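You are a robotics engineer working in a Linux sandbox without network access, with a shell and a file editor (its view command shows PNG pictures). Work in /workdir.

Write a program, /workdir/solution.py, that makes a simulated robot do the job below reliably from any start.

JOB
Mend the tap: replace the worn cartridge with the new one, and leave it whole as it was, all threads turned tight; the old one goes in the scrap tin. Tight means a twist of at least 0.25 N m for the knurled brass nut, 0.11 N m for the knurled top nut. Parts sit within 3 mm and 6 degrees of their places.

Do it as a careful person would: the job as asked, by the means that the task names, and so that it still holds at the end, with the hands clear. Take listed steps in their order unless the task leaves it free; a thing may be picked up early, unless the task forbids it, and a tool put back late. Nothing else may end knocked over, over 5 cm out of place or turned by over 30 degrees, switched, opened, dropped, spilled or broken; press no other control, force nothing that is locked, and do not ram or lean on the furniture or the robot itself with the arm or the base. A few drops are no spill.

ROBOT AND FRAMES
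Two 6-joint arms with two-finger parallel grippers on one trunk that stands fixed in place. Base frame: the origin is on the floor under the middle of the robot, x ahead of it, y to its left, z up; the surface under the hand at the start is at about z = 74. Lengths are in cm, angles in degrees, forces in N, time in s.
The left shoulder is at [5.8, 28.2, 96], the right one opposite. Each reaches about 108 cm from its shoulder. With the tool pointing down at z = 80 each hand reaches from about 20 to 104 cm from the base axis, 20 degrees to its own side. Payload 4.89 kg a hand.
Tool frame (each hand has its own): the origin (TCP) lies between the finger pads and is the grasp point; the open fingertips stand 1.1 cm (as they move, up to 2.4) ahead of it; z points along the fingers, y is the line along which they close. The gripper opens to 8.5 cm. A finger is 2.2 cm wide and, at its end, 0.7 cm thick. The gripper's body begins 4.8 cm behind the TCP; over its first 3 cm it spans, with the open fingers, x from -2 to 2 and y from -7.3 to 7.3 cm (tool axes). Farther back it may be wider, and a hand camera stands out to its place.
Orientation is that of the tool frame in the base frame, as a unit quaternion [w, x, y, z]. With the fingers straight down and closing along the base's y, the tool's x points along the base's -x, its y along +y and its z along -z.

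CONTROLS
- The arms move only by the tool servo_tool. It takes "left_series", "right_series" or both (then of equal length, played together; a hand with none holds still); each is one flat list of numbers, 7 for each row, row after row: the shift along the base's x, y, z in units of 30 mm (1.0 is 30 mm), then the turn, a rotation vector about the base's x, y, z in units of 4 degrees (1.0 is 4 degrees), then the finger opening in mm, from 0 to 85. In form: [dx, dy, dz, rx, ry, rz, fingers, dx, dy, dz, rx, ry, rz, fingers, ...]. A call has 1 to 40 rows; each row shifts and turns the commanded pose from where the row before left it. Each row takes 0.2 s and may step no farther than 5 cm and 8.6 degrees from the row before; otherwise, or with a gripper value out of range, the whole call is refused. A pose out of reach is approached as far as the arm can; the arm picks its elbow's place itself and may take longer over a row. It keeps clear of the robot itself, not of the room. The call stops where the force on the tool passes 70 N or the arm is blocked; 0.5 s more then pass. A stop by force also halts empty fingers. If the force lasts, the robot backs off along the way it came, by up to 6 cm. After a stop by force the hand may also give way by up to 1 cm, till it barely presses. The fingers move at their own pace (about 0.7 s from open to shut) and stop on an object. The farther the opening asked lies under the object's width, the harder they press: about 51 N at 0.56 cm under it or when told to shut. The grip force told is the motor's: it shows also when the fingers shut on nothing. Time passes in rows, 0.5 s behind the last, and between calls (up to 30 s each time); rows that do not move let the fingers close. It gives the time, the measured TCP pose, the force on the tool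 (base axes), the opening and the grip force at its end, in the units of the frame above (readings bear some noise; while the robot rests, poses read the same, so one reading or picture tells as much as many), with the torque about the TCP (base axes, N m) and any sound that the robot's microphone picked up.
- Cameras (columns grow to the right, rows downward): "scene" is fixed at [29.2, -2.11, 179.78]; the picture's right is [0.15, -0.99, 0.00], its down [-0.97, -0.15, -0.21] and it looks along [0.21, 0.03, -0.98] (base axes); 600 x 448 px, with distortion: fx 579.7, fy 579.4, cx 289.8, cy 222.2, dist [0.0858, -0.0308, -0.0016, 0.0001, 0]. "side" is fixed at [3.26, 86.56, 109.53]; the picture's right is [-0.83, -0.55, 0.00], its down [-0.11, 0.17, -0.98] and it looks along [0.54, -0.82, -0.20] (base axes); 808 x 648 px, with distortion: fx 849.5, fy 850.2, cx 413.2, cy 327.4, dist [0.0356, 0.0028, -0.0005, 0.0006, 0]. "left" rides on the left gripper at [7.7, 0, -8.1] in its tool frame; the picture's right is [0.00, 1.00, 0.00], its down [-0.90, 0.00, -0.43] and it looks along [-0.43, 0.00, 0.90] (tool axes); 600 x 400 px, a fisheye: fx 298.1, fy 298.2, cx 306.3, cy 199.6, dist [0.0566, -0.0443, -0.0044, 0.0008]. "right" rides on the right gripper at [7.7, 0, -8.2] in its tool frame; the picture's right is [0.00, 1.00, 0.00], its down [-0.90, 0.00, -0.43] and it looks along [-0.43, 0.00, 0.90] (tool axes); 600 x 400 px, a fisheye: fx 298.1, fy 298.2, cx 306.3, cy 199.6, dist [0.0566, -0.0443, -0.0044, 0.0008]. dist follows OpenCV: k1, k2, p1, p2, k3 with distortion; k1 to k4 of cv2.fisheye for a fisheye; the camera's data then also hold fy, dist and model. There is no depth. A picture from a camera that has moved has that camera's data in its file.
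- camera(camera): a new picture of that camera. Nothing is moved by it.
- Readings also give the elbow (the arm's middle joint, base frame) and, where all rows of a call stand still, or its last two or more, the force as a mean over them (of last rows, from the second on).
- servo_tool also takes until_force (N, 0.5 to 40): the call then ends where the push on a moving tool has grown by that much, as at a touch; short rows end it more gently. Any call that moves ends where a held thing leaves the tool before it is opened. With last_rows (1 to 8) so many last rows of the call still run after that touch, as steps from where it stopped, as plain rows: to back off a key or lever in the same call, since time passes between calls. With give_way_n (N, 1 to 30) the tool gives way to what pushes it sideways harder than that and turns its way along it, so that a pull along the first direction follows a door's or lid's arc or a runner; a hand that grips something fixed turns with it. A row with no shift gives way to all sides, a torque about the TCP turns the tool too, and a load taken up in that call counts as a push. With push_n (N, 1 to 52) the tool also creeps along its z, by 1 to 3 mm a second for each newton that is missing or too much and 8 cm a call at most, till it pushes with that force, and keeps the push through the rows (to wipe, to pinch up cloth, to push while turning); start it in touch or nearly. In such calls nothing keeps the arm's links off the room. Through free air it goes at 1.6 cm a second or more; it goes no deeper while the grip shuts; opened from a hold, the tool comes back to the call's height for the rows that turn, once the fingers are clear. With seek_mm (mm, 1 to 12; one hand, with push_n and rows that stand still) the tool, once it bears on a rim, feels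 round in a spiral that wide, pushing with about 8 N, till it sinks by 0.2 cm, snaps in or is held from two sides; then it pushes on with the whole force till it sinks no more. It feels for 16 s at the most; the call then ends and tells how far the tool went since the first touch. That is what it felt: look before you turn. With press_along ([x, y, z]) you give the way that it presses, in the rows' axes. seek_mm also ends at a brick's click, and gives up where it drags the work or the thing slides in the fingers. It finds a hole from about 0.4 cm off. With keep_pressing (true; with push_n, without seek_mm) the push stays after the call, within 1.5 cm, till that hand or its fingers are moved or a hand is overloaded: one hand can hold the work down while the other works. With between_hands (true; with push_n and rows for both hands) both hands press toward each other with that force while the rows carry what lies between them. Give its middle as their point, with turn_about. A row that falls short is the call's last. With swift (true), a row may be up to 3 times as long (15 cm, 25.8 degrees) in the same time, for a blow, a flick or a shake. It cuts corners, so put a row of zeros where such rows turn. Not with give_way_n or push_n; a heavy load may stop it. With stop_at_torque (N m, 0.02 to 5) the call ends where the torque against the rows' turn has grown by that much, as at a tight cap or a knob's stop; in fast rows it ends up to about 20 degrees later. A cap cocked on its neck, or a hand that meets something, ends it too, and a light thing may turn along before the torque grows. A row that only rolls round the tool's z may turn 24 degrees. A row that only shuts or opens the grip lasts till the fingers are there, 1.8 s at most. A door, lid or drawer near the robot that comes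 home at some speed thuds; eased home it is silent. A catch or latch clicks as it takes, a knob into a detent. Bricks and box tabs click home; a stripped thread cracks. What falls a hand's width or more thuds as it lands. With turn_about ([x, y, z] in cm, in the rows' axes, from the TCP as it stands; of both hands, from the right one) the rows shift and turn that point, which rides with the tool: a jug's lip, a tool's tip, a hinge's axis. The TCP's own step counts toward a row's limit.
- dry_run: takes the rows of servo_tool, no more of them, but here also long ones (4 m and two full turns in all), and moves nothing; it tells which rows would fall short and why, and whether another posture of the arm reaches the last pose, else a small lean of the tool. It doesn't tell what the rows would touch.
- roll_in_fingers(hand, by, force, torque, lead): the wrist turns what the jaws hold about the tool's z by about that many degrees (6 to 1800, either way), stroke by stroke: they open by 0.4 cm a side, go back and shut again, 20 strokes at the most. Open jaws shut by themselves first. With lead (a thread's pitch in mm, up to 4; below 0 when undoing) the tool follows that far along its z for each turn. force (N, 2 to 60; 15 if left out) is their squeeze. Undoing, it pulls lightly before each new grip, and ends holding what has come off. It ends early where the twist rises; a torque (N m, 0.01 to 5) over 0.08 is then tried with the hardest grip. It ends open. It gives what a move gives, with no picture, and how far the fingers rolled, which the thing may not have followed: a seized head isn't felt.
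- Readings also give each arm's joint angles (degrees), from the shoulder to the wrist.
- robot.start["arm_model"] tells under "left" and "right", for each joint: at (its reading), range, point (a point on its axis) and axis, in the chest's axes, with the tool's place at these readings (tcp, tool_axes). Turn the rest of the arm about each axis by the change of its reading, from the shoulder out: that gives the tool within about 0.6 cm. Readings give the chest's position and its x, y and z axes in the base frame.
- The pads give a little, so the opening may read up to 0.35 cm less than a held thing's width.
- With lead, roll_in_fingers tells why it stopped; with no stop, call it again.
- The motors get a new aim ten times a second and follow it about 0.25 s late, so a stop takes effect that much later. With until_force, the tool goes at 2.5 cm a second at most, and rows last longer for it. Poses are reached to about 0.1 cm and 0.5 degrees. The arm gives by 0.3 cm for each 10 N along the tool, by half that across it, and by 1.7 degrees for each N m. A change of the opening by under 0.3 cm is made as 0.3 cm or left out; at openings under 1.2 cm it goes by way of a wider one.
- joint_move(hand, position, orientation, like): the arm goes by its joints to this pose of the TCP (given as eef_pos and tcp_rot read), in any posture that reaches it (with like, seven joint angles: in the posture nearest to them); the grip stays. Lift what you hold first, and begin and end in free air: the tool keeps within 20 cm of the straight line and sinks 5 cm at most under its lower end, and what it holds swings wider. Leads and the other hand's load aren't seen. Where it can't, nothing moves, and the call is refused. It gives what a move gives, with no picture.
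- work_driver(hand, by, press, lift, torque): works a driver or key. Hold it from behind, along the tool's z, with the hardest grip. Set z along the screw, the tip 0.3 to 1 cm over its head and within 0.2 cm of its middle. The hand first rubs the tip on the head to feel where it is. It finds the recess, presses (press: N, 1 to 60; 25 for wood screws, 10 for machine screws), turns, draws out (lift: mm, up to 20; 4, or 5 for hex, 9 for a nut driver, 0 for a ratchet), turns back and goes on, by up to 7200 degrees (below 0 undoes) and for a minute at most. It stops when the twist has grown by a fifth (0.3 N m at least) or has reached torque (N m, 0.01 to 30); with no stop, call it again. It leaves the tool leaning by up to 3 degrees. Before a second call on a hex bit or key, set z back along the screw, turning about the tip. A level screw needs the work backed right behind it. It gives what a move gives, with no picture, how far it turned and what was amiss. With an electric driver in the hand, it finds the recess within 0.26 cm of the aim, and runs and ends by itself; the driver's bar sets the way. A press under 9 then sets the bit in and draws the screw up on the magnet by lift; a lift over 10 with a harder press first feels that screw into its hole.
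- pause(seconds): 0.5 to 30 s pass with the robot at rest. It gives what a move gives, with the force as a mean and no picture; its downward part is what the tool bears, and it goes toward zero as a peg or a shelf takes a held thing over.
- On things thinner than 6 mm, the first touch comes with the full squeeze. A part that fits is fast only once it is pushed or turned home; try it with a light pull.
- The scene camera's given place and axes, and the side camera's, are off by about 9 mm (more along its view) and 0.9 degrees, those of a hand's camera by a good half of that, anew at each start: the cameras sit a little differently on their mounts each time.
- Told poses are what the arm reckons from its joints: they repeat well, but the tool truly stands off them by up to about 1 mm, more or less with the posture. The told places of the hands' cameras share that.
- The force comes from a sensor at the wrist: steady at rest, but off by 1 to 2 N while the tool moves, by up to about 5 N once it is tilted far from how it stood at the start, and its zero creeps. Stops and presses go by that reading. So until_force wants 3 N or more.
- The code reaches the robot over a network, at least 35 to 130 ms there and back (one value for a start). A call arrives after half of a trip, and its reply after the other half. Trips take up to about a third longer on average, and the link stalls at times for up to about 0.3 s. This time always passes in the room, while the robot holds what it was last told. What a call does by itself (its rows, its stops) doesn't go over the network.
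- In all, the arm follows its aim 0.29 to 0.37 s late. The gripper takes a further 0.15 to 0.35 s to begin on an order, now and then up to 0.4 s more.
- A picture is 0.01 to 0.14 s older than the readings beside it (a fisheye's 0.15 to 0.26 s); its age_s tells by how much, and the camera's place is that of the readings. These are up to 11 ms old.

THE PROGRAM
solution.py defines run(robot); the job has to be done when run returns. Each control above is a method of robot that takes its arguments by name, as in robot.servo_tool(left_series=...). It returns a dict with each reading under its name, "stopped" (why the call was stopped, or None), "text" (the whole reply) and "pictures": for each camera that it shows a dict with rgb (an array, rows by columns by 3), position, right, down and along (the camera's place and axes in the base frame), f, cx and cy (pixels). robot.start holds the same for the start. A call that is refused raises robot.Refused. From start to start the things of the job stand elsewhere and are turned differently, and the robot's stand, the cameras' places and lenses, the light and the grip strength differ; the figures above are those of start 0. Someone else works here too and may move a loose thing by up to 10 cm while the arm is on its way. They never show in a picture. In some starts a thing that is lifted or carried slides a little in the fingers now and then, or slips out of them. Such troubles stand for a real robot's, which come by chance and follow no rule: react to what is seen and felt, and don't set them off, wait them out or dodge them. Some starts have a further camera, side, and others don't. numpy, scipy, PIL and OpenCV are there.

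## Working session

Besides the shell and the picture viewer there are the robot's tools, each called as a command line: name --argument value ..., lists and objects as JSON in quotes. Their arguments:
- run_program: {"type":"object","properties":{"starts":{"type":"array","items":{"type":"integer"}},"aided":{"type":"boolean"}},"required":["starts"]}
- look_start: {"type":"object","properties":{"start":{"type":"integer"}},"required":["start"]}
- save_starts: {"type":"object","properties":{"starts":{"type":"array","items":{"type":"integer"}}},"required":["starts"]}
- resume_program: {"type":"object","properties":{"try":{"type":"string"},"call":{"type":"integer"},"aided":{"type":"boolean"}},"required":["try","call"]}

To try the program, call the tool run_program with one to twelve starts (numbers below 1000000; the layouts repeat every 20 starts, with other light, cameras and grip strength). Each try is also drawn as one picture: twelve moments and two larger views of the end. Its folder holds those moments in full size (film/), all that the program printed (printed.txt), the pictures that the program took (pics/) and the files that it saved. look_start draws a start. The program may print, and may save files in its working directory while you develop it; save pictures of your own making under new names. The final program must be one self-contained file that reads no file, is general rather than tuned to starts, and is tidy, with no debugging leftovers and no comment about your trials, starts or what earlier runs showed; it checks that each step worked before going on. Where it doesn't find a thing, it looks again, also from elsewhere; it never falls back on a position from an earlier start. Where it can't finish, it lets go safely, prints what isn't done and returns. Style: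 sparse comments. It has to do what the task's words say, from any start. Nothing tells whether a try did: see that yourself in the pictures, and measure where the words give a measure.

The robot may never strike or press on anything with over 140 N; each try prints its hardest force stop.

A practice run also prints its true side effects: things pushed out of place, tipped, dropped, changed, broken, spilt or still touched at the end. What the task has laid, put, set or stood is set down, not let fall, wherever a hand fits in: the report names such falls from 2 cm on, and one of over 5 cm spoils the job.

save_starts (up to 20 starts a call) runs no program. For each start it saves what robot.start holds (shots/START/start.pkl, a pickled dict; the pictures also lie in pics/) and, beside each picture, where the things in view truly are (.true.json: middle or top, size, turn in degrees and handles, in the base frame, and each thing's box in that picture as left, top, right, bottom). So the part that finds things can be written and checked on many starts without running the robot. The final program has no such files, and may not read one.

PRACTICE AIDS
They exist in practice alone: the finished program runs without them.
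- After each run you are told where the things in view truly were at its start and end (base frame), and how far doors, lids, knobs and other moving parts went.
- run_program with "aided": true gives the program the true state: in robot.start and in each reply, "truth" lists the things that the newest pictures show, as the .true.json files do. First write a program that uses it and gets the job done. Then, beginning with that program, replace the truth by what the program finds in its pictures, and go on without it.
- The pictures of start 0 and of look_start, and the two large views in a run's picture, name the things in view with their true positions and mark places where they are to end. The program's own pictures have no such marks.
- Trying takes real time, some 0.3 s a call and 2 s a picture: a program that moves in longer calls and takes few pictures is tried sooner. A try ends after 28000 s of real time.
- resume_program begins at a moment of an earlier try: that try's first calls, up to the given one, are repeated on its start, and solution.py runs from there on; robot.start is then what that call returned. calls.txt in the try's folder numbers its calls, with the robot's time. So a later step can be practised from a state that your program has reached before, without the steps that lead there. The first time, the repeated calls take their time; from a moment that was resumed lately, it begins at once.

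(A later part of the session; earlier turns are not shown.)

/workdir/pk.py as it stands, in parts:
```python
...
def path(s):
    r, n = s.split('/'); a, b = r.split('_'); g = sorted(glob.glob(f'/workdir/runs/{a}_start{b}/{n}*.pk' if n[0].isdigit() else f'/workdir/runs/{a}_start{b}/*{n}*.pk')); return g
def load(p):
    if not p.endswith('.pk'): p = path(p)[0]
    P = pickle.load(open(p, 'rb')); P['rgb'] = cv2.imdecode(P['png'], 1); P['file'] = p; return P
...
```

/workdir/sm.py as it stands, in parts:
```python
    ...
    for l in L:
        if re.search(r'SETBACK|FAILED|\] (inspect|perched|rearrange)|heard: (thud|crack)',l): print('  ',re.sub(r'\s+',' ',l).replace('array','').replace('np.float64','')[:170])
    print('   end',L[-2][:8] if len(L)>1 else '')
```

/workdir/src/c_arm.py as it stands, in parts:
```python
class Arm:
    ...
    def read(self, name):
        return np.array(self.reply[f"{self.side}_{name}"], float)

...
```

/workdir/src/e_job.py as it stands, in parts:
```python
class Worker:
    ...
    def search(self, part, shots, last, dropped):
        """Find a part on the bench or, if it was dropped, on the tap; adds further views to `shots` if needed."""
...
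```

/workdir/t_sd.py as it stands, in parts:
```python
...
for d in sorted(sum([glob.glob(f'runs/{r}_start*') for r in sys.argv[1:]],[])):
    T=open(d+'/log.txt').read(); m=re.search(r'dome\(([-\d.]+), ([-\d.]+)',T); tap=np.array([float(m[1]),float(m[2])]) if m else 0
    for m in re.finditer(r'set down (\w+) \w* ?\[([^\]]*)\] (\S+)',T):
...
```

run_program --starts '[16,17,18,19,3,6,7,10]' --aided true

```text
start 16: the program ran to its end; ended at 802 s after 441 calls; force stops 0; side effects: none; picture: runs/019_start16/film.png
truly, at the start (base frame, cm): new cartridge middle [69.8, 5.5, 78.6], turned 42.0 degrees; chrome handle middle [74.8, 3.0, 86.0], turned -90.0 degrees; chrome dome middle [78.0, 3.0, 83.3], turned -90.0 degrees; knurled top nut middle [78.0, 3.0, 87.7], turned -90.0 degrees; scrap tin top [72.0, -14.5, 74.4], turned -90.0 degrees; leaflet middle [81.8, 33.4, 88.3], turned -104.0 degrees; wall lamp plug middle [94.8, 36.2, 112.2], turned -90.0 degrees; wall lamp cord middle [94.5, 29.5, 134.3]; scrap tin middle [72.0, -14.5, 75.4], turned -90.0 degrees; teal mailer left front ear middle [67.1, -35.5, 74.1], turned to -0.0 degrees (shut 90.0, open 0.0)
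truly, at the end (base frame, cm): new cartridge middle [69.8, 5.5, 78.6], turned 42.0 degrees; red pressure ring middle [80.4, -21.2, 74.5], turned 176.0 degrees; chrome handle middle [85.0, -14.6, 74.9], turned -42.0 degrees; knurled brass nut middle [90.1, -21.5, 75.0], turned 32.0 degrees; chrome dome middle [69.1, -3.6, 75.5], turned -45.0 degrees; knurled top nut middle [85.5, -6.5, 74.8], turned -93.0 degrees; worn cartridge middle [71.9, -14.6, 79.0], turned -75.0 degrees; scrap tin top [72.0, -14.5, 74.4], turned -90.0 degrees; scrap tin middle [72.0, -14.5, 75.4], turned -90.0 degrees; leaflet middle [81.8, 33.4, 88.3], turned -104.0 degrees; teal mailer left inner wall middle [75.6, -28.2, 74.1], turned to 0.0 degrees (shut 90.0, open 0.0); teal mailer left wall top middle [75.6, -31.4, 74.1], turned to 0.0 degrees (shut 90.0, open 0.0); teal mailer left outer wall middle [75.6, -34.7, 74.1], turned to -0.0 degrees (shut 90.0, open 0.0); teal mailer left front ear middle [67.1, -35.5, 74.1], turned to -0.0 degrees (shut 90.0, open 0.0); teal mailer left back ear middle [84.1, -35.5, 74.1], turned to 0.0 degrees (shut 90.0, open 0.0)
truly, parts that move: teal mailer left front ear turns from 90 (shut) to 0 (open) degrees: -0 at the start, -0 to -0 on the way, -0 at the end; teal mailer left inner wall turns from 90 (shut) to 0 (open) degrees: 0 at the start, 0 to 0 on the way, 0 at the end; teal mailer left wall top turns from 90 (shut) to 0 (open) degrees: 0 at the start, 0 to 0 on the way, 0 at the end; teal mailer left outer wall turns from 90 (shut) to 0 (open) degrees: -0 at the start, -0 to -0 on the way, -0 at the end; teal mailer left back ear turns from 90 (shut) to 0 (open) degrees: 0 at the start, 0 to 0 on the way, 0 at the end; teal mailer left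 lid wing turns from 90 (shut) to 0 (open) degrees: 0 at the start, 0 to 0 on the way, 0 at the end; teal mailer back wall turns from 90 (shut) to 0 (open) degrees: -0 at the start, -0 to -0 on the way, -0 at the end; teal mailer lid turns from 90 (shut) to 0 (open) degrees: -0 at the start, -0 to -0 on the way, -0 at the end
trying again: it slipped out of the fingers
trying again: it slipped out of the fingers
trying again: the new cartridge is not where it was
trying again: the new cartridge is not where it was
trying again: the new cartridge is not where it was
trying again: the new cartridge is not where it was
trying again: the new cartridge is not where it was
trying again: the new cartridge is not where it was
trying again: the new cartridge is not where it was
Stopped: too many setbacks. Not done: fit the new cartridge; fit the pressure ring; fit the brass nut; fit the dome; fit the handle; fit the top nut; check the scrap tin.

start 17: the program ran to its end; ended at 821 s after 412 calls; force stops 0; side effects: tap worn was dropped, not set down; picture: runs/019_start17/film.png
truly, at the start (base frame, cm): new cartridge middle [60.6, -3.7, 78.6], turned -132.0 degrees; chrome handle middle [69.8, 3.0, 86.0], turned -90.0 degrees; chrome dome middle [73.0, 3.0, 83.3], turned -90.0 degrees; knurled top nut middle [73.0, 3.0, 87.7], turned -90.0 degrees; scrap tin top [67.0, -14.5, 74.4], turned -90.0 degrees; leaflet middle [74.4, 31.5, 88.3], turned -98.0 degrees; scrap tin middle [67.0, -14.5, 75.4], turned -90.0 degrees; teal mailer left inner wall middle [70.6, -28.2, 74.1], turned to 0.0 degrees (shut 90.0, open 0.0); teal mailer left front ear middle [62.1, -35.5, 74.1], turned to -0.0 degrees (shut 90.0, open 0.0); teal mailer left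 wall top middle [70.6, -31.4, 74.1], turned to 0.0 degrees (shut 90.0, open 0.0); teal mailer left outer wall middle [70.6, -34.7, 74.1], turned to -0.0 degrees (shut 90.0, open 0.0); wall lamp plug middle [89.8, 36.2, 112.2], turned -90.0 degrees; teal mailer left back ear middle [79.1, -35.5, 74.1], turned to 0.0 degrees (shut 90.0, open 0.0); teal mailer front wall middle [62.0, -47.0, 74.1], turned to 0.0 degrees (shut 90.0, open 0.0); teal mailer middle [70.6, -47.0, 74.1], turned -90.0 degrees; teal mailer back wall middle [79.2, -47.0, 74.1], turned to -0.0 degrees (shut 90.0, open 0.0)
truly, at the end (base frame, cm): new cartridge middle [60.3, -3.6, 78.6], turned -131.0 degrees; red pressure ring middle [82.0, -18.5, 74.5], turned -75.0 degrees; chrome handle middle [77.5, -9.1, 74.9], turned -37.0 degrees; knurled brass nut middle [86.5, -11.0, 75.0], turned -165.0 degrees; chrome dome middle [68.7, -6.3, 76.7], turned -121.0 degrees; knurled top nut middle [85.4, -2.3, 74.8], turned 128.0 degrees; worn cartridge middle [67.2, -2.1, 76.2], turned -56.0 degrees; scrap tin top [66.5, -14.9, 74.4], turned -88.0 degrees; scrap tin middle [66.5, -14.9, 75.4], turned -88.0 degrees; teal mailer left inner wall middle [70.6, -28.2, 74.1], turned to 0.0 degrees (shut 90.0, open 0.0); teal mailer left wall top middle [70.6, -31.4, 74.1], turned to 0.0 degrees (shut 90.0, open 0.0); teal mailer left outer wall middle [70.6, -34.7, 74.1], turned to -0.0 degrees (shut 90.0, open 0.0); teal mailer left front ear middle [62.1, -35.5, 74.1], turned to -0.0 degrees (shut 90.0, open 0.0); teal mailer left back ear middle [79.1, -35.5, 74.1], turned to 0.0 degrees (shut 90.0, open 0.0); teal mailer left lid wing middle [87.7, -36.7, 74.1], turned to 0.0 degrees (shut 90.0, open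 0.0); leaflet middle [73.8, 32.2, 88.3], turned -99.0 degrees
truly, parts that move: teal mailer left inner wall turns from 90 (shut) to 0 (open) degrees: 0 at the start, 0 to 0 on the way, 0 at the end; teal mailer left front ear turns from 90 (shut) to 0 (open) degrees: -0 at the start, -0 to -0 on the way, -0 at the end; teal mailer left wall top turns from 90 (shut) to 0 (open) degrees: 0 at the start, 0 to 0 on the way, 0 at the end; teal mailer left outer wall turns from 90 (shut) to 0 (open) degrees: -0 at the start, -0 to -0 on the way, -0 at the end; teal mailer left back ear turns from 90 (shut) to 0 (open) degrees: 0 at the start, 0 to 0 on the way, 0 at the end; teal mailer front wall turns from 90 (shut) to 0 (open) degrees: 0 at the start, 0 to 0 on the way, 0 at the end; teal mailer back wall turns from 90 (shut) to 0 (open) degrees: -0 at the start, -0 to -0 on the way, -0 at the end; teal mailer left lid wing turns from 90 (shut) to 0 (open) degrees: 0 at the start, 0 to 0 on the way, 0 at the end
trying again: it slipped out of the fingers
trying again: it slipped out of the fingers
trying again: it slipped out of the fingers
trying again: the hand cannot get at the worn cartridge
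trying again: the hand cannot get at the worn cartridge
trying again: the hand cannot get at the worn cartridge
trying again: the hand cannot get at the worn cartridge
trying again: the hand cannot get at the worn cartridge
trying again: the hand cannot get at the worn cartridge
Stopped: too many setbacks. Not done: put the worn cartridge in the scrap tin; fit the new cartridge; fit the pressure ring; fit the brass nut; fit the dome; fit the handle; fit the top nut; check the scrap tin.

start 18: the program ran to its end; ended at 1492 s after 688 calls; force stops 0; side effects: none; picture: runs/019_start18/film.png
truly, at the start (base frame, cm): new cartridge middle [75.0, -12.5, 78.6], turned -153.0 degrees; chrome handle middle [79.7, -7.0, 86.0], turned -90.0 degrees; chrome dome middle [83.0, -7.0, 83.3], turned -90.0 degrees; knurled top nut middle [83.0, -7.0, 87.7], turned -90.0 degrees; scrap tin top [77.0, -24.5, 74.4], turned -90.0 degrees; scrap tin middle [77.0, -24.5, 75.4], turned -90.0 degrees; teal mailer left front ear middle [72.1, -45.5, 74.1], turned to -0.0 degrees (shut 90.0, open 0.0); teal mailer left inner wall middle [80.6, -38.2, 74.1], turned to 0.0 degrees (shut 90.0, open 0.0); teal mailer left wall top middle [80.6, -41.4, 74.1], turned to 0.0 degrees (shut 90.0, open 0.0); teal mailer left outer wall middle [80.6, -44.7, 74.1], turned to -0.0 degrees (shut 90.0, open 0.0); leaflet middle [93.1, 20.5, 88.3], turned -90.0 degrees; teal mailer front wall middle [72.0, -57.0, 74.1], turned to 0.0 degrees (shut 90.0, open 0.0)
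truly, at the end (base frame, cm): new cartridge middle [82.9, -7.0, 83.1], turned -90.0 degrees; chrome handle middle [95.0, -9.5, 74.9], turned -23.0 degrees; knurled brass nut middle [83.0, -7.0, 83.0], turned -154.0 degrees; chrome dome middle [83.0, -7.0, 83.3], turned -93.0 degrees; knurled top nut middle [75.5, 3.0, 74.8], turned -148.0 degrees; worn cartridge middle [76.7, -24.9, 79.0], turned -73.0 degrees; scrap tin top [77.0, -25.1, 74.4], turned -95.0 degrees; scrap tin middle [77.0, -25.1, 75.4], turned -95.0 degrees; leaflet middle [93.1, 20.5, 88.3], turned -90.0 degrees; teal mailer left inner wall middle [80.6, -38.2, 74.1], turned to 0.0 degrees (shut 90.0, open 0.0); teal mailer left wall top middle [80.6, -41.4, 74.1], turned to 0.0 degrees (shut 90.0, open 0.0); teal mailer left back ear middle [89.1, -45.5, 74.1], turned to 0.0 degrees (shut 90.0, open 0.0); teal mailer left outer wall middle [80.6, -44.7, 74.1], turned to -0.0 degrees (shut 90.0, open 0.0); teal mailer left lid wing middle [97.7, -46.7, 74.1], turned to 0.0 degrees (shut 90.0, open 0.0); wall lamp plug middle [99.8, 26.2, 112.2], turned -90.0 degrees; teal mailer left front ear middle [72.1, -45.5, 74.1], turned to -0.0 degrees (shut 90.0, open 0.0)
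truly, parts that move: teal mailer left front ear turns from 90 (shut) to 0 (open) degrees: -0 at the start, -0 to -0 on the way, -0 at the end; teal mailer left inner wall turns from 90 (shut) to 0 (open) degrees: 0 at the start, 0 to 0 on the way, 0 at the end; teal mailer left wall top turns from 90 (shut) to 0 (open) degrees: 0 at the start, 0 to 0 on the way, 0 at the end; teal mailer left outer wall turns from 90 (shut) to 0 (open) degrees: -0 at the start, -0 to -0 on the way, -0 at the end; teal mailer front wall turns from 90 (shut) to 0 (open) degrees: 0 at the start, 0 to 0 on the way, 0 at the end; teal mailer left back ear turns from 90 (shut) to 0 (open) degrees: 0 at the start, 0 to 0 on the way, 0 at the end; teal mailer left lid wing turns from 90 (shut) to 0 (open) degrees: 0 at the start, 0 to 0 on the way, 0 at the end; teal mailer back wall turns from 90 (shut) to 0 (open) degrees: -0 at the start, -0 to -0 on the way, -0 at the end
trying again: it slipped out of the fingers
trying again: it slipped out of the fingers
trying again: it slipped out of the fingers
trying again: it slipped out of the fingers
trying again: it slipped out of the fingers
trying again: the hand cannot get at the handle
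trying again: the hand cannot get at the handle
trying again: the hand cannot get at the handle
trying again: the hand cannot get at the handle
trying again: the hand cannot get at the handle
trying again: the hand cannot get at the handle
trying again: the hand cannot get at the handle
Stopped: too many setbacks. Not done: fit the handle; fit the top nut; check the scrap tin.

start 19: the program ran to its end; ended at 1008 s after 574 calls; force stops 0; side effects: none; picture: runs/019_start19/film.png
truly, at the start (base frame, cm): new cartridge middle [60.5, 9.9, 78.6], turned -91.0 degrees; chrome handle middle [69.8, 13.0, 86.0], turned -90.0 degrees; chrome dome middle [73.0, 13.0, 83.3], turned -90.0 degrees; knurled top nut middle [73.0, 13.0, 87.7], turned -90.0 degrees; scrap tin top [67.0, -4.5, 74.4], turned -90.0 degrees; teal mailer left front ear middle [62.1, -25.5, 74.1], turned to -0.0 degrees (shut 90.0, open 0.0); scrap tin middle [67.0, -4.5, 75.4], turned -90.0 degrees; teal mailer left inner wall middle [70.6, -18.2, 74.1], turned to 0.0 degrees (shut 90.0, open 0.0); teal mailer left wall top middle [70.6, -21.4, 74.1], turned to 0.0 degrees (shut 90.0, open 0.0); teal mailer left outer wall middle [70.6, -24.7, 74.1], turned to -0.0 degrees (shut 90.0, open 0.0); teal mailer front wall middle [62.0, -37.0, 74.1], turned to 0.0 degrees (shut 90.0, open 0.0); wall lamp plug middle [89.8, 46.2, 112.2], turned -90.0 degrees; leaflet middle [78.4, 44.3, 88.3], turned -82.0 degrees; teal mailer left back ear middle [79.1, -25.5, 74.1], turned to 0.0 degrees (shut 90.0, open 0.0); teal mailer middle [70.6, -37.0, 74.1], turned -90.0 degrees
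truly, at the end (base frame, cm): new cartridge middle [72.9, 13.0, 83.1], turned -90.0 degrees; chrome handle middle [69.8, 13.0, 86.0], turned -90.0 degrees; chrome dome middle [73.0, 13.0, 83.3], turned 31.0 degrees; knurled top nut middle [73.0, 13.0, 87.7], turned -65.0 degrees; worn cartridge middle [66.9, -4.6, 79.0], turned -75.0 degrees; scrap tin top [67.0, -4.5, 74.4], turned -90.0 degrees; scrap tin middle [67.0, -4.5, 75.4], turned -90.0 degrees; teal mailer left inner wall middle [70.6, -18.2, 74.1], turned to 0.0 degrees (shut 90.0, open 0.0); teal mailer left wall top middle [70.6, -21.4, 74.1], turned to 0.0 degrees (shut 90.0, open 0.0); teal mailer left outer wall middle [70.6, -24.7, 74.1], turned to -0.0 degrees (shut 90.0, open 0.0); teal mailer left front ear middle [62.1, -25.5, 74.1], turned to -0.0 degrees (shut 90.0, open 0.0); teal mailer left back ear middle [79.1, -25.5, 74.1], turned to 0.0 degrees (shut 90.0, open 0.0)
truly, parts that move: teal mailer left front ear turns from 90 (shut) to 0 (open) degrees: -0 at the start, -0 to -0 on the way, -0 at the end; teal mailer left inner wall turns from 90 (shut) to 0 (open) degrees: 0 at the start, 0 to 0 on the way, 0 at the end; teal mailer left wall top turns from 90 (shut) to 0 (open) degrees: 0 at the start, 0 to 0 on the way, 0 at the end; teal mailer left outer wall turns from 90 (shut) to 0 (open) degrees: -0 at the start, -0 to -0 on the way, -0 at the end; teal mailer front wall turns from 90 (shut) to 0 (open) degrees: 0 at the start, 0 to 0 on the way, 0 at the end; teal mailer left back ear turns from 90 (shut) to 0 (open) degrees: 0 at the start, 0 to 0 on the way, 0 at the end; teal mailer left lid wing turns from 90 (shut) to 0 (open) degrees: 0 at the start, 0 to 0 on the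 way, 0 at the end; teal mailer back wall turns from 90 (shut) to 0 (open) degrees: -0 at the start, -0 to -0 on the way, -0 at the end
trying again: it slipped out of the fingers
The tap is mended.

start 3: the program ran to its end; ended at 1176 s after 647 calls; force stops 0; side effects: none; picture: runs/019_start3/film.png
truly, at the start (base frame, cm): new cartridge middle [72.2, 15.6, 78.6], turned 98.0 degrees; chrome handle middle [79.7, 8.0, 86.0], turned -90.0 degrees; chrome dome middle [83.0, 8.0, 83.3], turned -90.0 degrees; knurled top nut middle [83.0, 8.0, 87.7], turned -90.0 degrees; scrap tin top [77.0, -9.5, 74.4], turned -90.0 degrees
truly, at the end (base frame, cm): new cartridge middle [82.9, 8.0, 83.1], turned -90.0 degrees; chrome handle middle [85.8, 15.1, 75.0], turned 73.0 degrees; knurled brass nut middle [83.0, 8.0, 83.0], turned 13.0 degrees; chrome dome middle [83.0, 8.0, 83.3], turned 172.0 degrees; knurled top nut middle [79.3, 14.2, 74.8], turned 65.0 degrees; worn cartridge middle [77.0, -9.6, 79.0], turned -75.0 degrees; scrap tin top [77.0, -9.5, 74.4], turned -90.0 degrees; leaflet middle [91.7, 38.4, 88.3], turned -92.0 degrees; scrap tin middle [77.0, -9.5, 75.4], turned -90.0 degrees; wall lamp plug middle [99.7, 41.2, 112.2], turned -90.0 degrees
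truly, parts that move: teal mailer left inner wall turns from 90 (shut) to 0 (open) degrees: 0 at the start, 0 to 0 on the way, 0 at the end; teal mailer left wall top turns from 90 (shut) to 0 (open) degrees: 0 at the start, 0 to 0 on the way, 0 at the end; teal mailer left front ear turns from 90 (shut) to 0 (open) degrees: -0 at the start, -0 to -0 on the way, -0 at the end; teal mailer left outer wall turns from 90 (shut) to 0 (open) degrees: -0 at the start, -0 to -0 on the way, -0 at the end; teal mailer left back ear turns from 90 (shut) to 0 (open) degrees: 0 at the start, 0 to 0 on the way, 0 at the end; teal mailer left lid wing turns from 90 (shut) to 0 (open) degrees: 0 at the start, 0 to 0 on the way, 0 at the end; teal mailer front wall turns from 90 (shut) to 0 (open) degrees: 0 at the start, 0 to 0 on the way, 0 at the end
trying again: it slipped out of the fingers
trying again: it slipped out of the fingers
trying again: it slipped out of the fingers
trying again: it slipped out of the fingers
trying again: the hand cannot get at the handle
trying again: the hand cannot get at the handle
trying again: the hand cannot get at the handle
trying again: the hand cannot get at the handle
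trying again: the hand cannot get at the handle
trying again: the handle is not where it was
trying again: the hand cannot get at the handle
Stopped: too many setbacks. Not done: fit the handle; fit the top nut; check the scrap tin.

start 6: the program ran to its end; ended at 861 s after 514 calls; force stops 0; side effects: none; picture: runs/019_start6/film.png
truly, at the start (base frame, cm): new cartridge middle [72.0, 13.4, 78.6], turned -87.0 degrees; chrome handle middle [79.7, -2.0, 86.0], turned -90.0 degrees; chrome dome middle [83.0, -2.0, 83.3], turned -90.0 degrees; knurled top nut middle [83.0, -2.0, 87.7], turned -90.0 degrees; scrap tin top [77.0, -19.5, 74.4], turned -90.0 degrees; scrap tin middle [77.0, -19.5, 75.4], turned -90.0 degrees; leaflet middle [88.4, 28.8, 88.3], turned -86.0 degrees; teal mailer left front ear middle [72.1, -40.5, 74.1], turned to -0.0 degrees (shut 90.0, open 0.0); teal mailer left inner wall middle [80.6, -33.2, 74.1], turned to 0.0 degrees (shut 90.0, open 0.0); teal mailer left wall top middle [80.6, -36.4, 74.1], turned to 0.0 degrees (shut 90.0, open 0.0); teal mailer left outer wall middle [80.6, -39.7, 74.1], turned to -0.0 degrees (shut 90.0, open 0.0)
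truly, at the end (base frame, cm): new cartridge middle [82.8, -2.0, 83.1], turned -90.0 degrees; chrome handle middle [79.8, -2.0, 86.0], turned -90.0 degrees; chrome dome middle [83.0, -2.0, 83.3], turned -90.0 degrees; knurled top nut middle [83.0, -2.0, 87.7], turned 116.0 degrees; worn cartridge middle [76.8, -19.5, 79.0], turned -75.0 degrees; scrap tin top [77.0, -19.5, 74.4], turned -90.0 degrees; scrap tin middle [77.0, -19.5, 75.4], turned -90.0 degrees; teal mailer left inner wall middle [80.6, -33.2, 74.1], turned to 0.0 degrees (shut 90.0, open 0.0); teal mailer left wall top middle [80.6, -36.4, 74.1], turned to 0.0 degrees (shut 90.0, open 0.0); teal mailer left outer wall middle [80.6, -39.7, 74.1], turned to -0.0 degrees (shut 90.0, open 0.0); teal mailer left front ear middle [72.1, -40.5, 74.1], turned to -0.0 degrees (shut 90.0, open 0.0); teal mailer left back ear middle [89.1, -40.5, 74.1], turned to 0.0 degrees (shut 90.0, open 0.0)
truly, parts that move: teal mailer left front ear turns from 90 (shut) to 0 (open) degrees: -0 at the start, -0 to -0 on the way, -0 at the end; teal mailer left inner wall turns from 90 (shut) to 0 (open) degrees: 0 at the start, 0 to 0 on the way, 0 at the end; teal mailer left wall top turns from 90 (shut) to 0 (open) degrees: 0 at the start, 0 to 0 on the way, 0 at the end; teal mailer left outer wall turns from 90 (shut) to 0 (open) degrees: -0 at the start, -0 to -0 on the way, -0 at the end; teal mailer left back ear turns from 90 (shut) to 0 (open) degrees: 0 at the start, 0 to 0 on the way, 0 at the end; teal mailer left lid wing turns from 90 (shut) to 0 (open) degrees: 0 at the start, 0 to 0 on the way, 0 at the end; teal mailer back wall turns from 90 (shut) to 0 (open) degrees: -0 at the start, -0 to -0 on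 the way, -0 at the end; teal mailer lid turns from 90 (shut) to 0 (open) degrees: -0 at the start, -0 to -0 on the way, -0 at the end
The tap is mended.

start 7: the program ran to its end; ended at 958 s after 551 calls; force stops 0; side effects: none; picture: runs/019_start7/film.png
truly, at the start (base frame, cm): new cartridge middle [72.0, 22.5, 78.6], turned -96.0 degrees; chrome handle middle [79.8, 8.0, 86.0], turned -90.0 degrees; chrome dome middle [83.0, 8.0, 83.3], turned -90.0 degrees; knurled top nut middle [83.0, 8.0, 87.7], turned -90.0 degrees; scrap tin top [77.0, -9.5, 74.4], turned -90.0 degrees; teal mailer left front ear middle [72.1, -30.5, 74.1], turned to -0.0 degrees (shut 90.0, open 0.0); teal mailer left inner wall middle [80.6, -23.2, 74.1], turned to 0.0 degrees (shut 90.0, open 0.0); scrap tin middle [77.0, -9.5, 75.4], turned -90.0 degrees; teal mailer left wall top middle [80.6, -26.4, 74.1], turned to 0.0 degrees (shut 90.0, open 0.0); teal mailer left outer wall middle [80.6, -29.7, 74.1], turned to -0.0 degrees (shut 90.0, open 0.0); teal mailer front wall middle [72.0, -42.0, 74.1], turned to 0.0 degrees (shut 90.0, open 0.0); teal mailer middle [80.6, -42.0, 74.1], turned -90.0 degrees; teal mailer left back ear middle [89.1, -30.5, 74.1], turned to 0.0 degrees (shut 90.0, open 0.0); teal mailer right front ear middle [72.1, -53.5, 74.1], turned to -0.0 degrees (shut 90.0, open 0.0); teal mailer back wall middle [89.2, -42.0, 74.1], turned to -0.0 degrees (shut 90.0, open 0.0)
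truly, at the end (base frame, cm): new cartridge middle [82.9, 7.9, 83.1], turned -90.0 degrees; chrome handle middle [76.9, 3.1, 75.4], turned -159.0 degrees; knurled brass nut middle [83.0, 8.0, 83.0], turned -79.0 degrees; chrome dome middle [83.0, 8.0, 83.3], turned -90.0 degrees; knurled top nut middle [75.3, 16.4, 74.8], turned -121.0 degrees; worn cartridge middle [76.8, -9.6, 79.0], turned -75.0 degrees; scrap tin top [77.0, -9.5, 74.4], turned -90.0 degrees; scrap tin middle [77.0, -9.5, 75.4], turned -90.0 degrees; teal mailer left inner wall middle [80.6, -23.2, 74.1], turned to 0.0 degrees (shut 90.0, open 0.0); teal mailer left wall top middle [80.6, -26.4, 74.1], turned to 0.0 degrees (shut 90.0, open 0.0); teal mailer left outer wall middle [80.6, -29.7, 74.1], turned to -0.0 degrees (shut 90.0, open 0.0); teal mailer left front ear middle [72.1, -30.5, 74.1], turned to -0.0 degrees (shut 90.0, open 0.0); leaflet middle [89.8, 39.8, 88.3], turned -92.0 degrees; teal mailer left back ear middle [89.1, -30.5, 74.1], turned to 0.0 degrees (shut 90.0, open 0.0); teal mailer left lid wing middle [97.7, -31.7, 74.1], turned to 0.0 degrees (shut 90.0, open 0.0)
truly, parts that move: teal mailer left front ear turns from 90 (shut) to 0 (open) degrees: -0 at the start, -0 to -0 on the way, -0 at the end; teal mailer left inner wall turns from 90 (shut) to 0 (open) degrees: 0 at the start, 0 to 0 on the way, 0 at the end; teal mailer left wall top turns from 90 (shut) to 0 (open) degrees: 0 at the start, 0 to 0 on the way, 0 at the end; teal mailer left outer wall turns from 90 (shut) to 0 (open) degrees: -0 at the start, -0 to -0 on the way, -0 at the end; teal mailer front wall turns from 90 (shut) to 0 (open) degrees: 0 at the start, 0 to 0 on the way, 0 at the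 end; teal mailer left back ear turns from 90 (shut) to 0 (open) degrees: 0 at the start, 0 to 0 on the way, 0 at the end; teal mailer right front ear turns from 90 (shut) to 0 (open) degrees: -0 at the start, -0 to -0 on the way, -0 at the end; teal mailer back wall turns from 90 (shut) to 0 (open) degrees: -0 at the start, -0 to -0 on the way, -0 at the end
trying again: it slipped out of the fingers
trying again: it slipped out of the fingers
trying again: the hand cannot get at the handle
trying again: the hand cannot get at the handle
trying again: the hand cannot get at the handle
trying again: the hand cannot get at the handle
trying again: the hand cannot get at the handle
trying again: the hand cannot get at the handle
trying again: the hand cannot get at the handle
Stopped: too many setbacks. Not done: fit the handle; fit the top nut; check the scrap tin.

start 10: the program ran to its end; ended at 1016 s after 557 calls; force stops 0; side effects: none; picture: runs/019_start10/film.png
truly, at the start (base frame, cm): new cartridge middle [61.7, 23.2, 78.6], turned 131.0 degrees; chrome handle middle [69.8, 13.0, 86.0], turned -90.0 degrees; chrome dome middle [73.0, 13.0, 83.3], turned -90.0 degrees; knurled top nut middle [73.0, 13.0, 87.7], turned -90.0 degrees; scrap tin top [67.0, -4.5, 74.4], turned -90.0 degrees; leaflet middle [77.8, 44.1, 88.3], turned -96.0 degrees; wall lamp plug middle [89.8, 46.2, 112.2], turned -90.0 degrees; teal mailer left front ear middle [62.1, -25.5, 74.1], turned to -0.0 degrees (shut 90.0, open 0.0); teal mailer left wall top middle [70.6, -21.4, 74.1], turned to 0.0 degrees (shut 90.0, open 0.0); teal mailer left inner wall middle [70.6, -18.2, 74.1], turned to 0.0 degrees (shut 90.0, open 0.0); teal mailer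 left outer wall middle [70.6, -24.7, 74.1], turned to -0.0 degrees (shut 90.0, open 0.0); scrap tin middle [67.0, -4.5, 75.4], turned -90.0 degrees; teal mailer front wall middle [62.0, -37.0, 74.1], turned to 0.0 degrees (shut 90.0, open 0.0); teal mailer left back ear middle [79.1, -25.5, 74.1], turned to 0.0 degrees (shut 90.0, open 0.0); teal mailer middle [70.6, -37.0, 74.1], turned -90.0 degrees; teal mailer back wall middle [79.2, -37.0, 74.1], turned to -0.0 degrees (shut 90.0, open 0.0)
truly, at the end (base frame, cm): new cartridge middle [72.9, 13.0, 83.1], turned -91.0 degrees; chrome handle middle [86.1, -3.0, 74.9], turned -40.0 degrees; chrome dome middle [73.0, 13.0, 83.3], turned -90.0 degrees; knurled top nut middle [80.5, 3.5, 74.8], turned 30.0 degrees; worn cartridge middle [66.9, -4.7, 79.0], turned -75.0 degrees; scrap tin top [67.0, -4.5, 74.4], turned -90.0 degrees; scrap tin middle [67.0, -4.5, 75.4], turned -90.0 degrees; teal mailer left front ear middle [62.1, -25.5, 74.1], turned to -0.0 degrees (shut 90.0, open 0.0); teal mailer left inner wall middle [70.6, -18.2, 74.1], turned to 0.0 degrees (shut 90.0, open 0.0); teal mailer left wall top middle [70.6, -21.4, 74.1], turned to 0.0 degrees (shut 90.0, open 0.0); teal mailer left outer wall middle [70.6, -24.7, 74.1], turned to -0.0 degrees (shut 90.0, open 0.0)
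truly, parts that move: teal mailer left front ear turns from 90 (shut) to 0 (open) degrees: -0 at the start, -0 to -0 on the way, -0 at the end; teal mailer left wall top turns from 90 (shut) to 0 (open) degrees: 0 at the start, 0 to 0 on the way, 0 at the end; teal mailer left inner wall turns from 90 (shut) to 0 (open) degrees: 0 at the start, 0 to 0 on the way, 0 at the end; teal mailer left outer wall turns from 90 (shut) to 0 (open) degrees: -0 at the start, -0 to -0 on the way, -0 at the end; teal mailer front wall turns from 90 (shut) to 0 (open) degrees: 0 at the start, 0 to 0 on the way, 0 at the end; teal mailer left back ear turns from 90 (shut) to 0 (open) degrees: 0 at the start, 0 to 0 on the way, 0 at the end; teal mailer back wall turns from 90 (shut) to 0 (open) degrees: -0 at the start, -0 to -0 on the way, -0 at the end; teal mailer left lid wing turns from 90 (shut) to 0 (open) degrees: 0 at the start, 0 to 0 on the way, 0 at the end
trying again: the handle is not where it was
trying again: it slipped out of the fingers
trying again: the handle is not to be seen
trying again: the handle is not to be seen
trying again: the handle is not to be seen
trying again: the handle is not to be seen
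trying again: the handle is not to be seen
Stopped: too many setbacks. Not done: fit the handle; fit the top nut; check the scrap tin.
```

```bash
cd /workdir && cat > dr.py <<'E'
#!/usr/bin/env python3
# dr.py RUN [starts]: drops, what became of the part, and what the program made of it
import sys,re,glob,os,pk,numpy as np
N=dict(top='knurled top nut', handle='chrome handle', dome='chrome dome', brass='knurled brass nut', pressure='red pressure ring', worn='worn cartridge', new='new cartridge')
for d in sorted(glob.glob(f'/workdir/runs/{sys.argv[1]}_start*'),key=lambda d:int(d.split('start')[1])):
    if len(sys.argv)>2 and d.split('start')[1] not in sys.argv[2:]: continue
    L=open(d+'/log.txt').read().split('\n'); m=re.search(r'dome\(([-\d.]+), ([-\d.]+)',' '.join(L)); tap=np.array([float(m[1]),float(m[2]),74]); print('==',os.path.basename(d),tap[:2]); held=None; last=''
    for i,l in enumerate(L):
        m=re.search(r'pic \d+_gripped_(\w+)',l); held=m[1] if m else held
        o=None
        if 'slipped out' in l:
            n=next((re.search(r'pic (\d+)_',x)[1] for x in L[i:] if ' pic ' in x),None); t=[]
            for k in range(3) if n else []:
                g=glob.glob(f'{d}/{int(n)+k:03d}_*.pk'); t+=[t for t in (pk.load(g[0])['truth'] or [] if g else []) if t['name']==N[held]]
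            inj=[x for x in L[i-2:i] if 'INJECT' in x]
            o=f"{l[:8]} {'inj' if inj else 'NATURAL'} {held} from {re.sub(r' +',' ',inj[0].split('[')[-1]) if inj else ''} -> pic {n} "+(f"{(t[0]['centre']-tap).round(1)} tilt {t[0].get('tilt')} yaw {t[0]['yaw']}" if t else 'unseen')
        elif re.search(r'\] inspect',l):
            v=re.findall(r'-?\d+\.?\d*(?:e-?\d+)?',l[8:].replace('float64','')); o=f"   inspect {l[8:].split()[1]} "+(f"{(np.array(v[3:6],float)-tap).round(1)} up_z {v[8]} score {v[-1]}" if len(v)>8 else 'no view')
        elif re.search(r'\] (perched|rearrange|flip)|SETBACK|FAILED|met some|passed its',l): o='   '+re.sub(r'\s+',' ',l[8:]).replace('array','').replace('np.float64','')[:130]
        if o and o.split('[')[0]!=last.split('[')[0] or (o and 'inspect' in o and o!=last): print(o)
        if o and 'SETBACK the hand cannot' in o or o and 'not to be seen' in o: break
        last=o or last
E
python3 dr.py 019
```

```text
== 019_start3 [83.  8.]
   inspect top [-3.1  7.6  0.1] up_z 1. score 0.56
[ 208.7] inj handle from -2.72 11.3 12.04 26.24 -0.09] -> pic 030 [2.8 7.1 1. ] tilt 14 yaw 73.0
   inspect top [-3.5  6.2  0.1] up_z 1. score 0.55
   inspect handle [-0.3  8.   0.5] up_z 0.99 score 0.37
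[ 289.0] inj dome from -4.48 -3.26 18.22 37.81 -0.18] -> pic 045 [-12.6  -6.3   1.5] tilt 180 yaw -34.0
   inspect dome [-12.5  -6.4   3.2] up_z -1. score 0.54
[ 420.2] inj brass from  -7.53 15.98 6.02 119.84 -0.51] -> pic 056 [-5.7 13.3  1. ] tilt 0 yaw -88.0
   inspect brass [-5.6 13.3  0.2] up_z 1. score 0.65
   inspect dome [-12.5  -6.4   3.2] up_z -1. score 0.53
    rearrange dome 90 [ 70.48 0.93 76.86 -90. -45. ] [(0, 0, 6.5)] [ 75.56 22.2 77.57 -90. 44.42]
   inspect dome [-7.8 14.4  2.9] up_z 0. score 0.55
    rearrange dome 90 [ 75.19 21.27 77.89 -90.53 0. ] [(0, 0, 6.5)] [ 75.56 30.4 77.85 -90. -0.04]
   inspect dome [-9.3 23.5  2.9] up_z 0.02 score 0.53
    rearrange dome 0 [ 73.65 29.11 77.54 -90.09 -45. ] [(0, 0, 6.5)] [ 75.56 21.61 76.54 -90. 43.71]
   inspect handle [-0.3  7.9  0.5] up_z 0.99 score 0.37
    SETBACK the hand cannot get at the handle
== 019_start6 [83. -2.]
== 019_start7 [83.  8.]
   inspect handle [-7.4 -1.7  2. ] up_z -0.99 score 0.48
[ 531.8] inj pressure from -9.53 3.8 14.49 88.38 0.32] -> pic 067 [-11.9   4.9   0.5] tilt 0 yaw -132.0
   inspect pressure [-11.9   4.9   0. ] up_z 1. score 0.65
   inspect handle [-7.4 -1.7  2.1] up_z -0.99 score 0.49
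    SETBACK the hand cannot get at the handle
== 019_start10 [73. 13.]
    SETBACK the handle is not where it was
    perched handle (([73.05, 14.05, 86.14]), (1.2644636218087961), (88.40240169275441)) 0.22
   inspect handle [ 15.8 -13.9  -0.1] up_z 1. score 0.50
    rearrange handle 0 [88.33 -0.98 76.54 15. 15. ] [(0, 0, 6.5)] [63.54 23.35 76.54 30. 15. ]
[ 767.1] inj handle from  15.24 -13.91 6.91 14.81 15.15] -> pic 099 [ 13.1 -16.    0.9] tilt 0 yaw -40.0
   inspect handle no view
    perched handle (([73.09, 14. , 86.09]), (3.3053834995113394), (88.93594472737004)) 0.22
    SETBACK the handle is not to be seen
== 019_start16 [78.  3.]
   inspect brass no view
    perched brass nut (([78.08, 2.96, 82.3 ]), (1.0403340248879185), (-177.94280036802374)) 0.50
[ 458.0] inj pressure from  1.92 -7.32 14.08 24.82 0.1 ] -> pic 047 [  2.4 -24.2   0.5] tilt 0 yaw 176.0
   inspect pressure [  2.4 -24.2  -0.1] up_z 1. score 0.64
   inspect new [-8.3  2.5  0. ] up_z 1. score 0.35
    SETBACK the new cartridge is not where it was
   inspect new [-8.3  2.5  0. ] up_z 1. score 0.35
    SETBACK the new cartridge is not where it was
   inspect new [-8.4  2.5  0. ] up_z 1. score 0.35
    SETBACK the new cartridge is not where it was
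   inspect new [-8.3  2.6  0. ] up_z 1. score 0.35
    SETBACK the new cartridge is not where it was
   inspect new [-8.3  2.6  0. ] up_z 1. score 0.34
    SETBACK the new cartridge is not where it was
   inspect new [-8.4  2.6  0. ] up_z 1. score 0.35
    SETBACK the new cartridge is not where it was
   inspect new [-8.3  2.5  0. ] up_z 1. score 0.35
    SETBACK the new cartridge is not where it was
    FAILED too many setbacks
== 019_start17 [73.  3.]
   inspect top [12.4 -5.2 -0.1] up_z 1. score 0.59
   inspect handle [ 5.6 -9.1 -0. ] up_z 1. score 0.47
[ 270.9] inj dome from  5.61 -11.98 14.82 11.14 0.01] -> pic 039 [-0.9 -9.1  2.7] tilt 90 yaw 146.0
   inspect dome [4.6 1.7 2.6] up_z -0.02 score 0.26
   inspect dome [-0.  -7.8  2.7] up_z 0.01 score 0.55
[ 492.3] inj worn from  -5.19 -14.01 14.27 26.96 -0.03] -> pic 064 [-5.8 -5.1  2.2] tilt 86 yaw -56.0
   inspect worn [-9.6 -7.7  1.7] up_z 0.07 score 0.39
   inspect dome [-5.6 -8.4  2.7] up_z 0.01 score 0.53
   inspect worn [-9.6 -7.7  1.7] up_z 0.07 score 0.39
   inspect worn [-9.6 -7.7  1.7] up_z 0.08 score 0.40
    SETBACK the hand cannot get at the worn cartridge
== 019_start18 [83. -7.]
   inspect handle [10.7 -5.5  1.7] up_z -1. score 0.49
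[ 355.8] inj brass from -0.97 7.57 14.5 22.37 0. ] -> pic 040 [-11.3  31.3   1. ] tilt 180 yaw 21.0
   inspect brass [-11.2  31.3   2. ] up_z -1. score 0.49
[ 497.5] inj new from -0.01 0.02 19.19 89.84 -0.08] -> pic 066 [-17.3  -5.8   1.7] tilt 90 yaw -65.0
   inspect new [-13.2  -4.    1.8] up_z 0.01 score 0.50
   inspect new [-13.2  -4.    1.7] up_z 0.01 score 0.51
    rearrange new cartridge 0 [ 67.29 -12.13 76.55 -155.08 -45. ] [(0, 0, 6.5)] [ 74.73 10.83 76.78 -30. 44.34]
   inspect brass [-11.3  31.2   2.2] up_z -1. score 0.52
    rearrange brass nut 90 [ 71.05 24.55 76.51 -30. 45. ] [(0, 0, 6.5)] [ 77.61 9.23 77.09 -60. -44.51]
[ 706.7] inj brass from -11.82 31.65 9.01 -29.6 45.08] -> pic 099 [-11.   31.4   1. ] tilt 180 yaw 18.0
    perched brass nut (([83.14, -6.76, 81.29]), (0.8206982609514804), (-173.92201105391248)) 0.29
   inspect brass [-11.   31.4   2. ] up_z -1. score 0.49
   inspect brass [-11.2  31.3   2.3] up_z -1. score 0.52
    rearrange brass nut 90 [ 72.28 23.64 76.54 -60. -45. ] [(0, 0, 6.5)] [ 74.77 11.55 77.19 -60. 42.98]
   inspect brass [-8.  18.2  2.5] up_z -0.03 score 0.52
    rearrange brass nut 0 [ 76.11 9.2 77.41 119.9 37.5 ] [(0, 0, 6.5)] [ 80.43 5.93 76.27 180. -54.41]
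[ 867.8] NATURAL brass from  -> pic 126 [-1.8 13.6  1. ] tilt 0 yaw 106.0
   inspect brass [-1.8 13.6 -0. ] up_z 1. score 0.66
   inspect handle [10.7 -5.5  1.7] up_z -1. score 0.48
    SETBACK the hand cannot get at the handle
== 019_start19 [73. 13.]
   inspect dome [ 10.5 -29.3   3. ] up_z -1. score 0.57
    rearrange dome 90 [ 83.53 -17.04 76.73 -90. -45. ] [(0, 0, 6.5)] [80.51 -5.19 77.43 90. 44.74]
   inspect dome [  5.8 -18.5   2.8] up_z 0.01 score 0.57
    rearrange dome 0 [ 78.81 -3.24 77.58 -89.62 37.5 ] [(0, 0, 6.5)] [ 88.01 -4.78 76.3 -90. -51.98]
```

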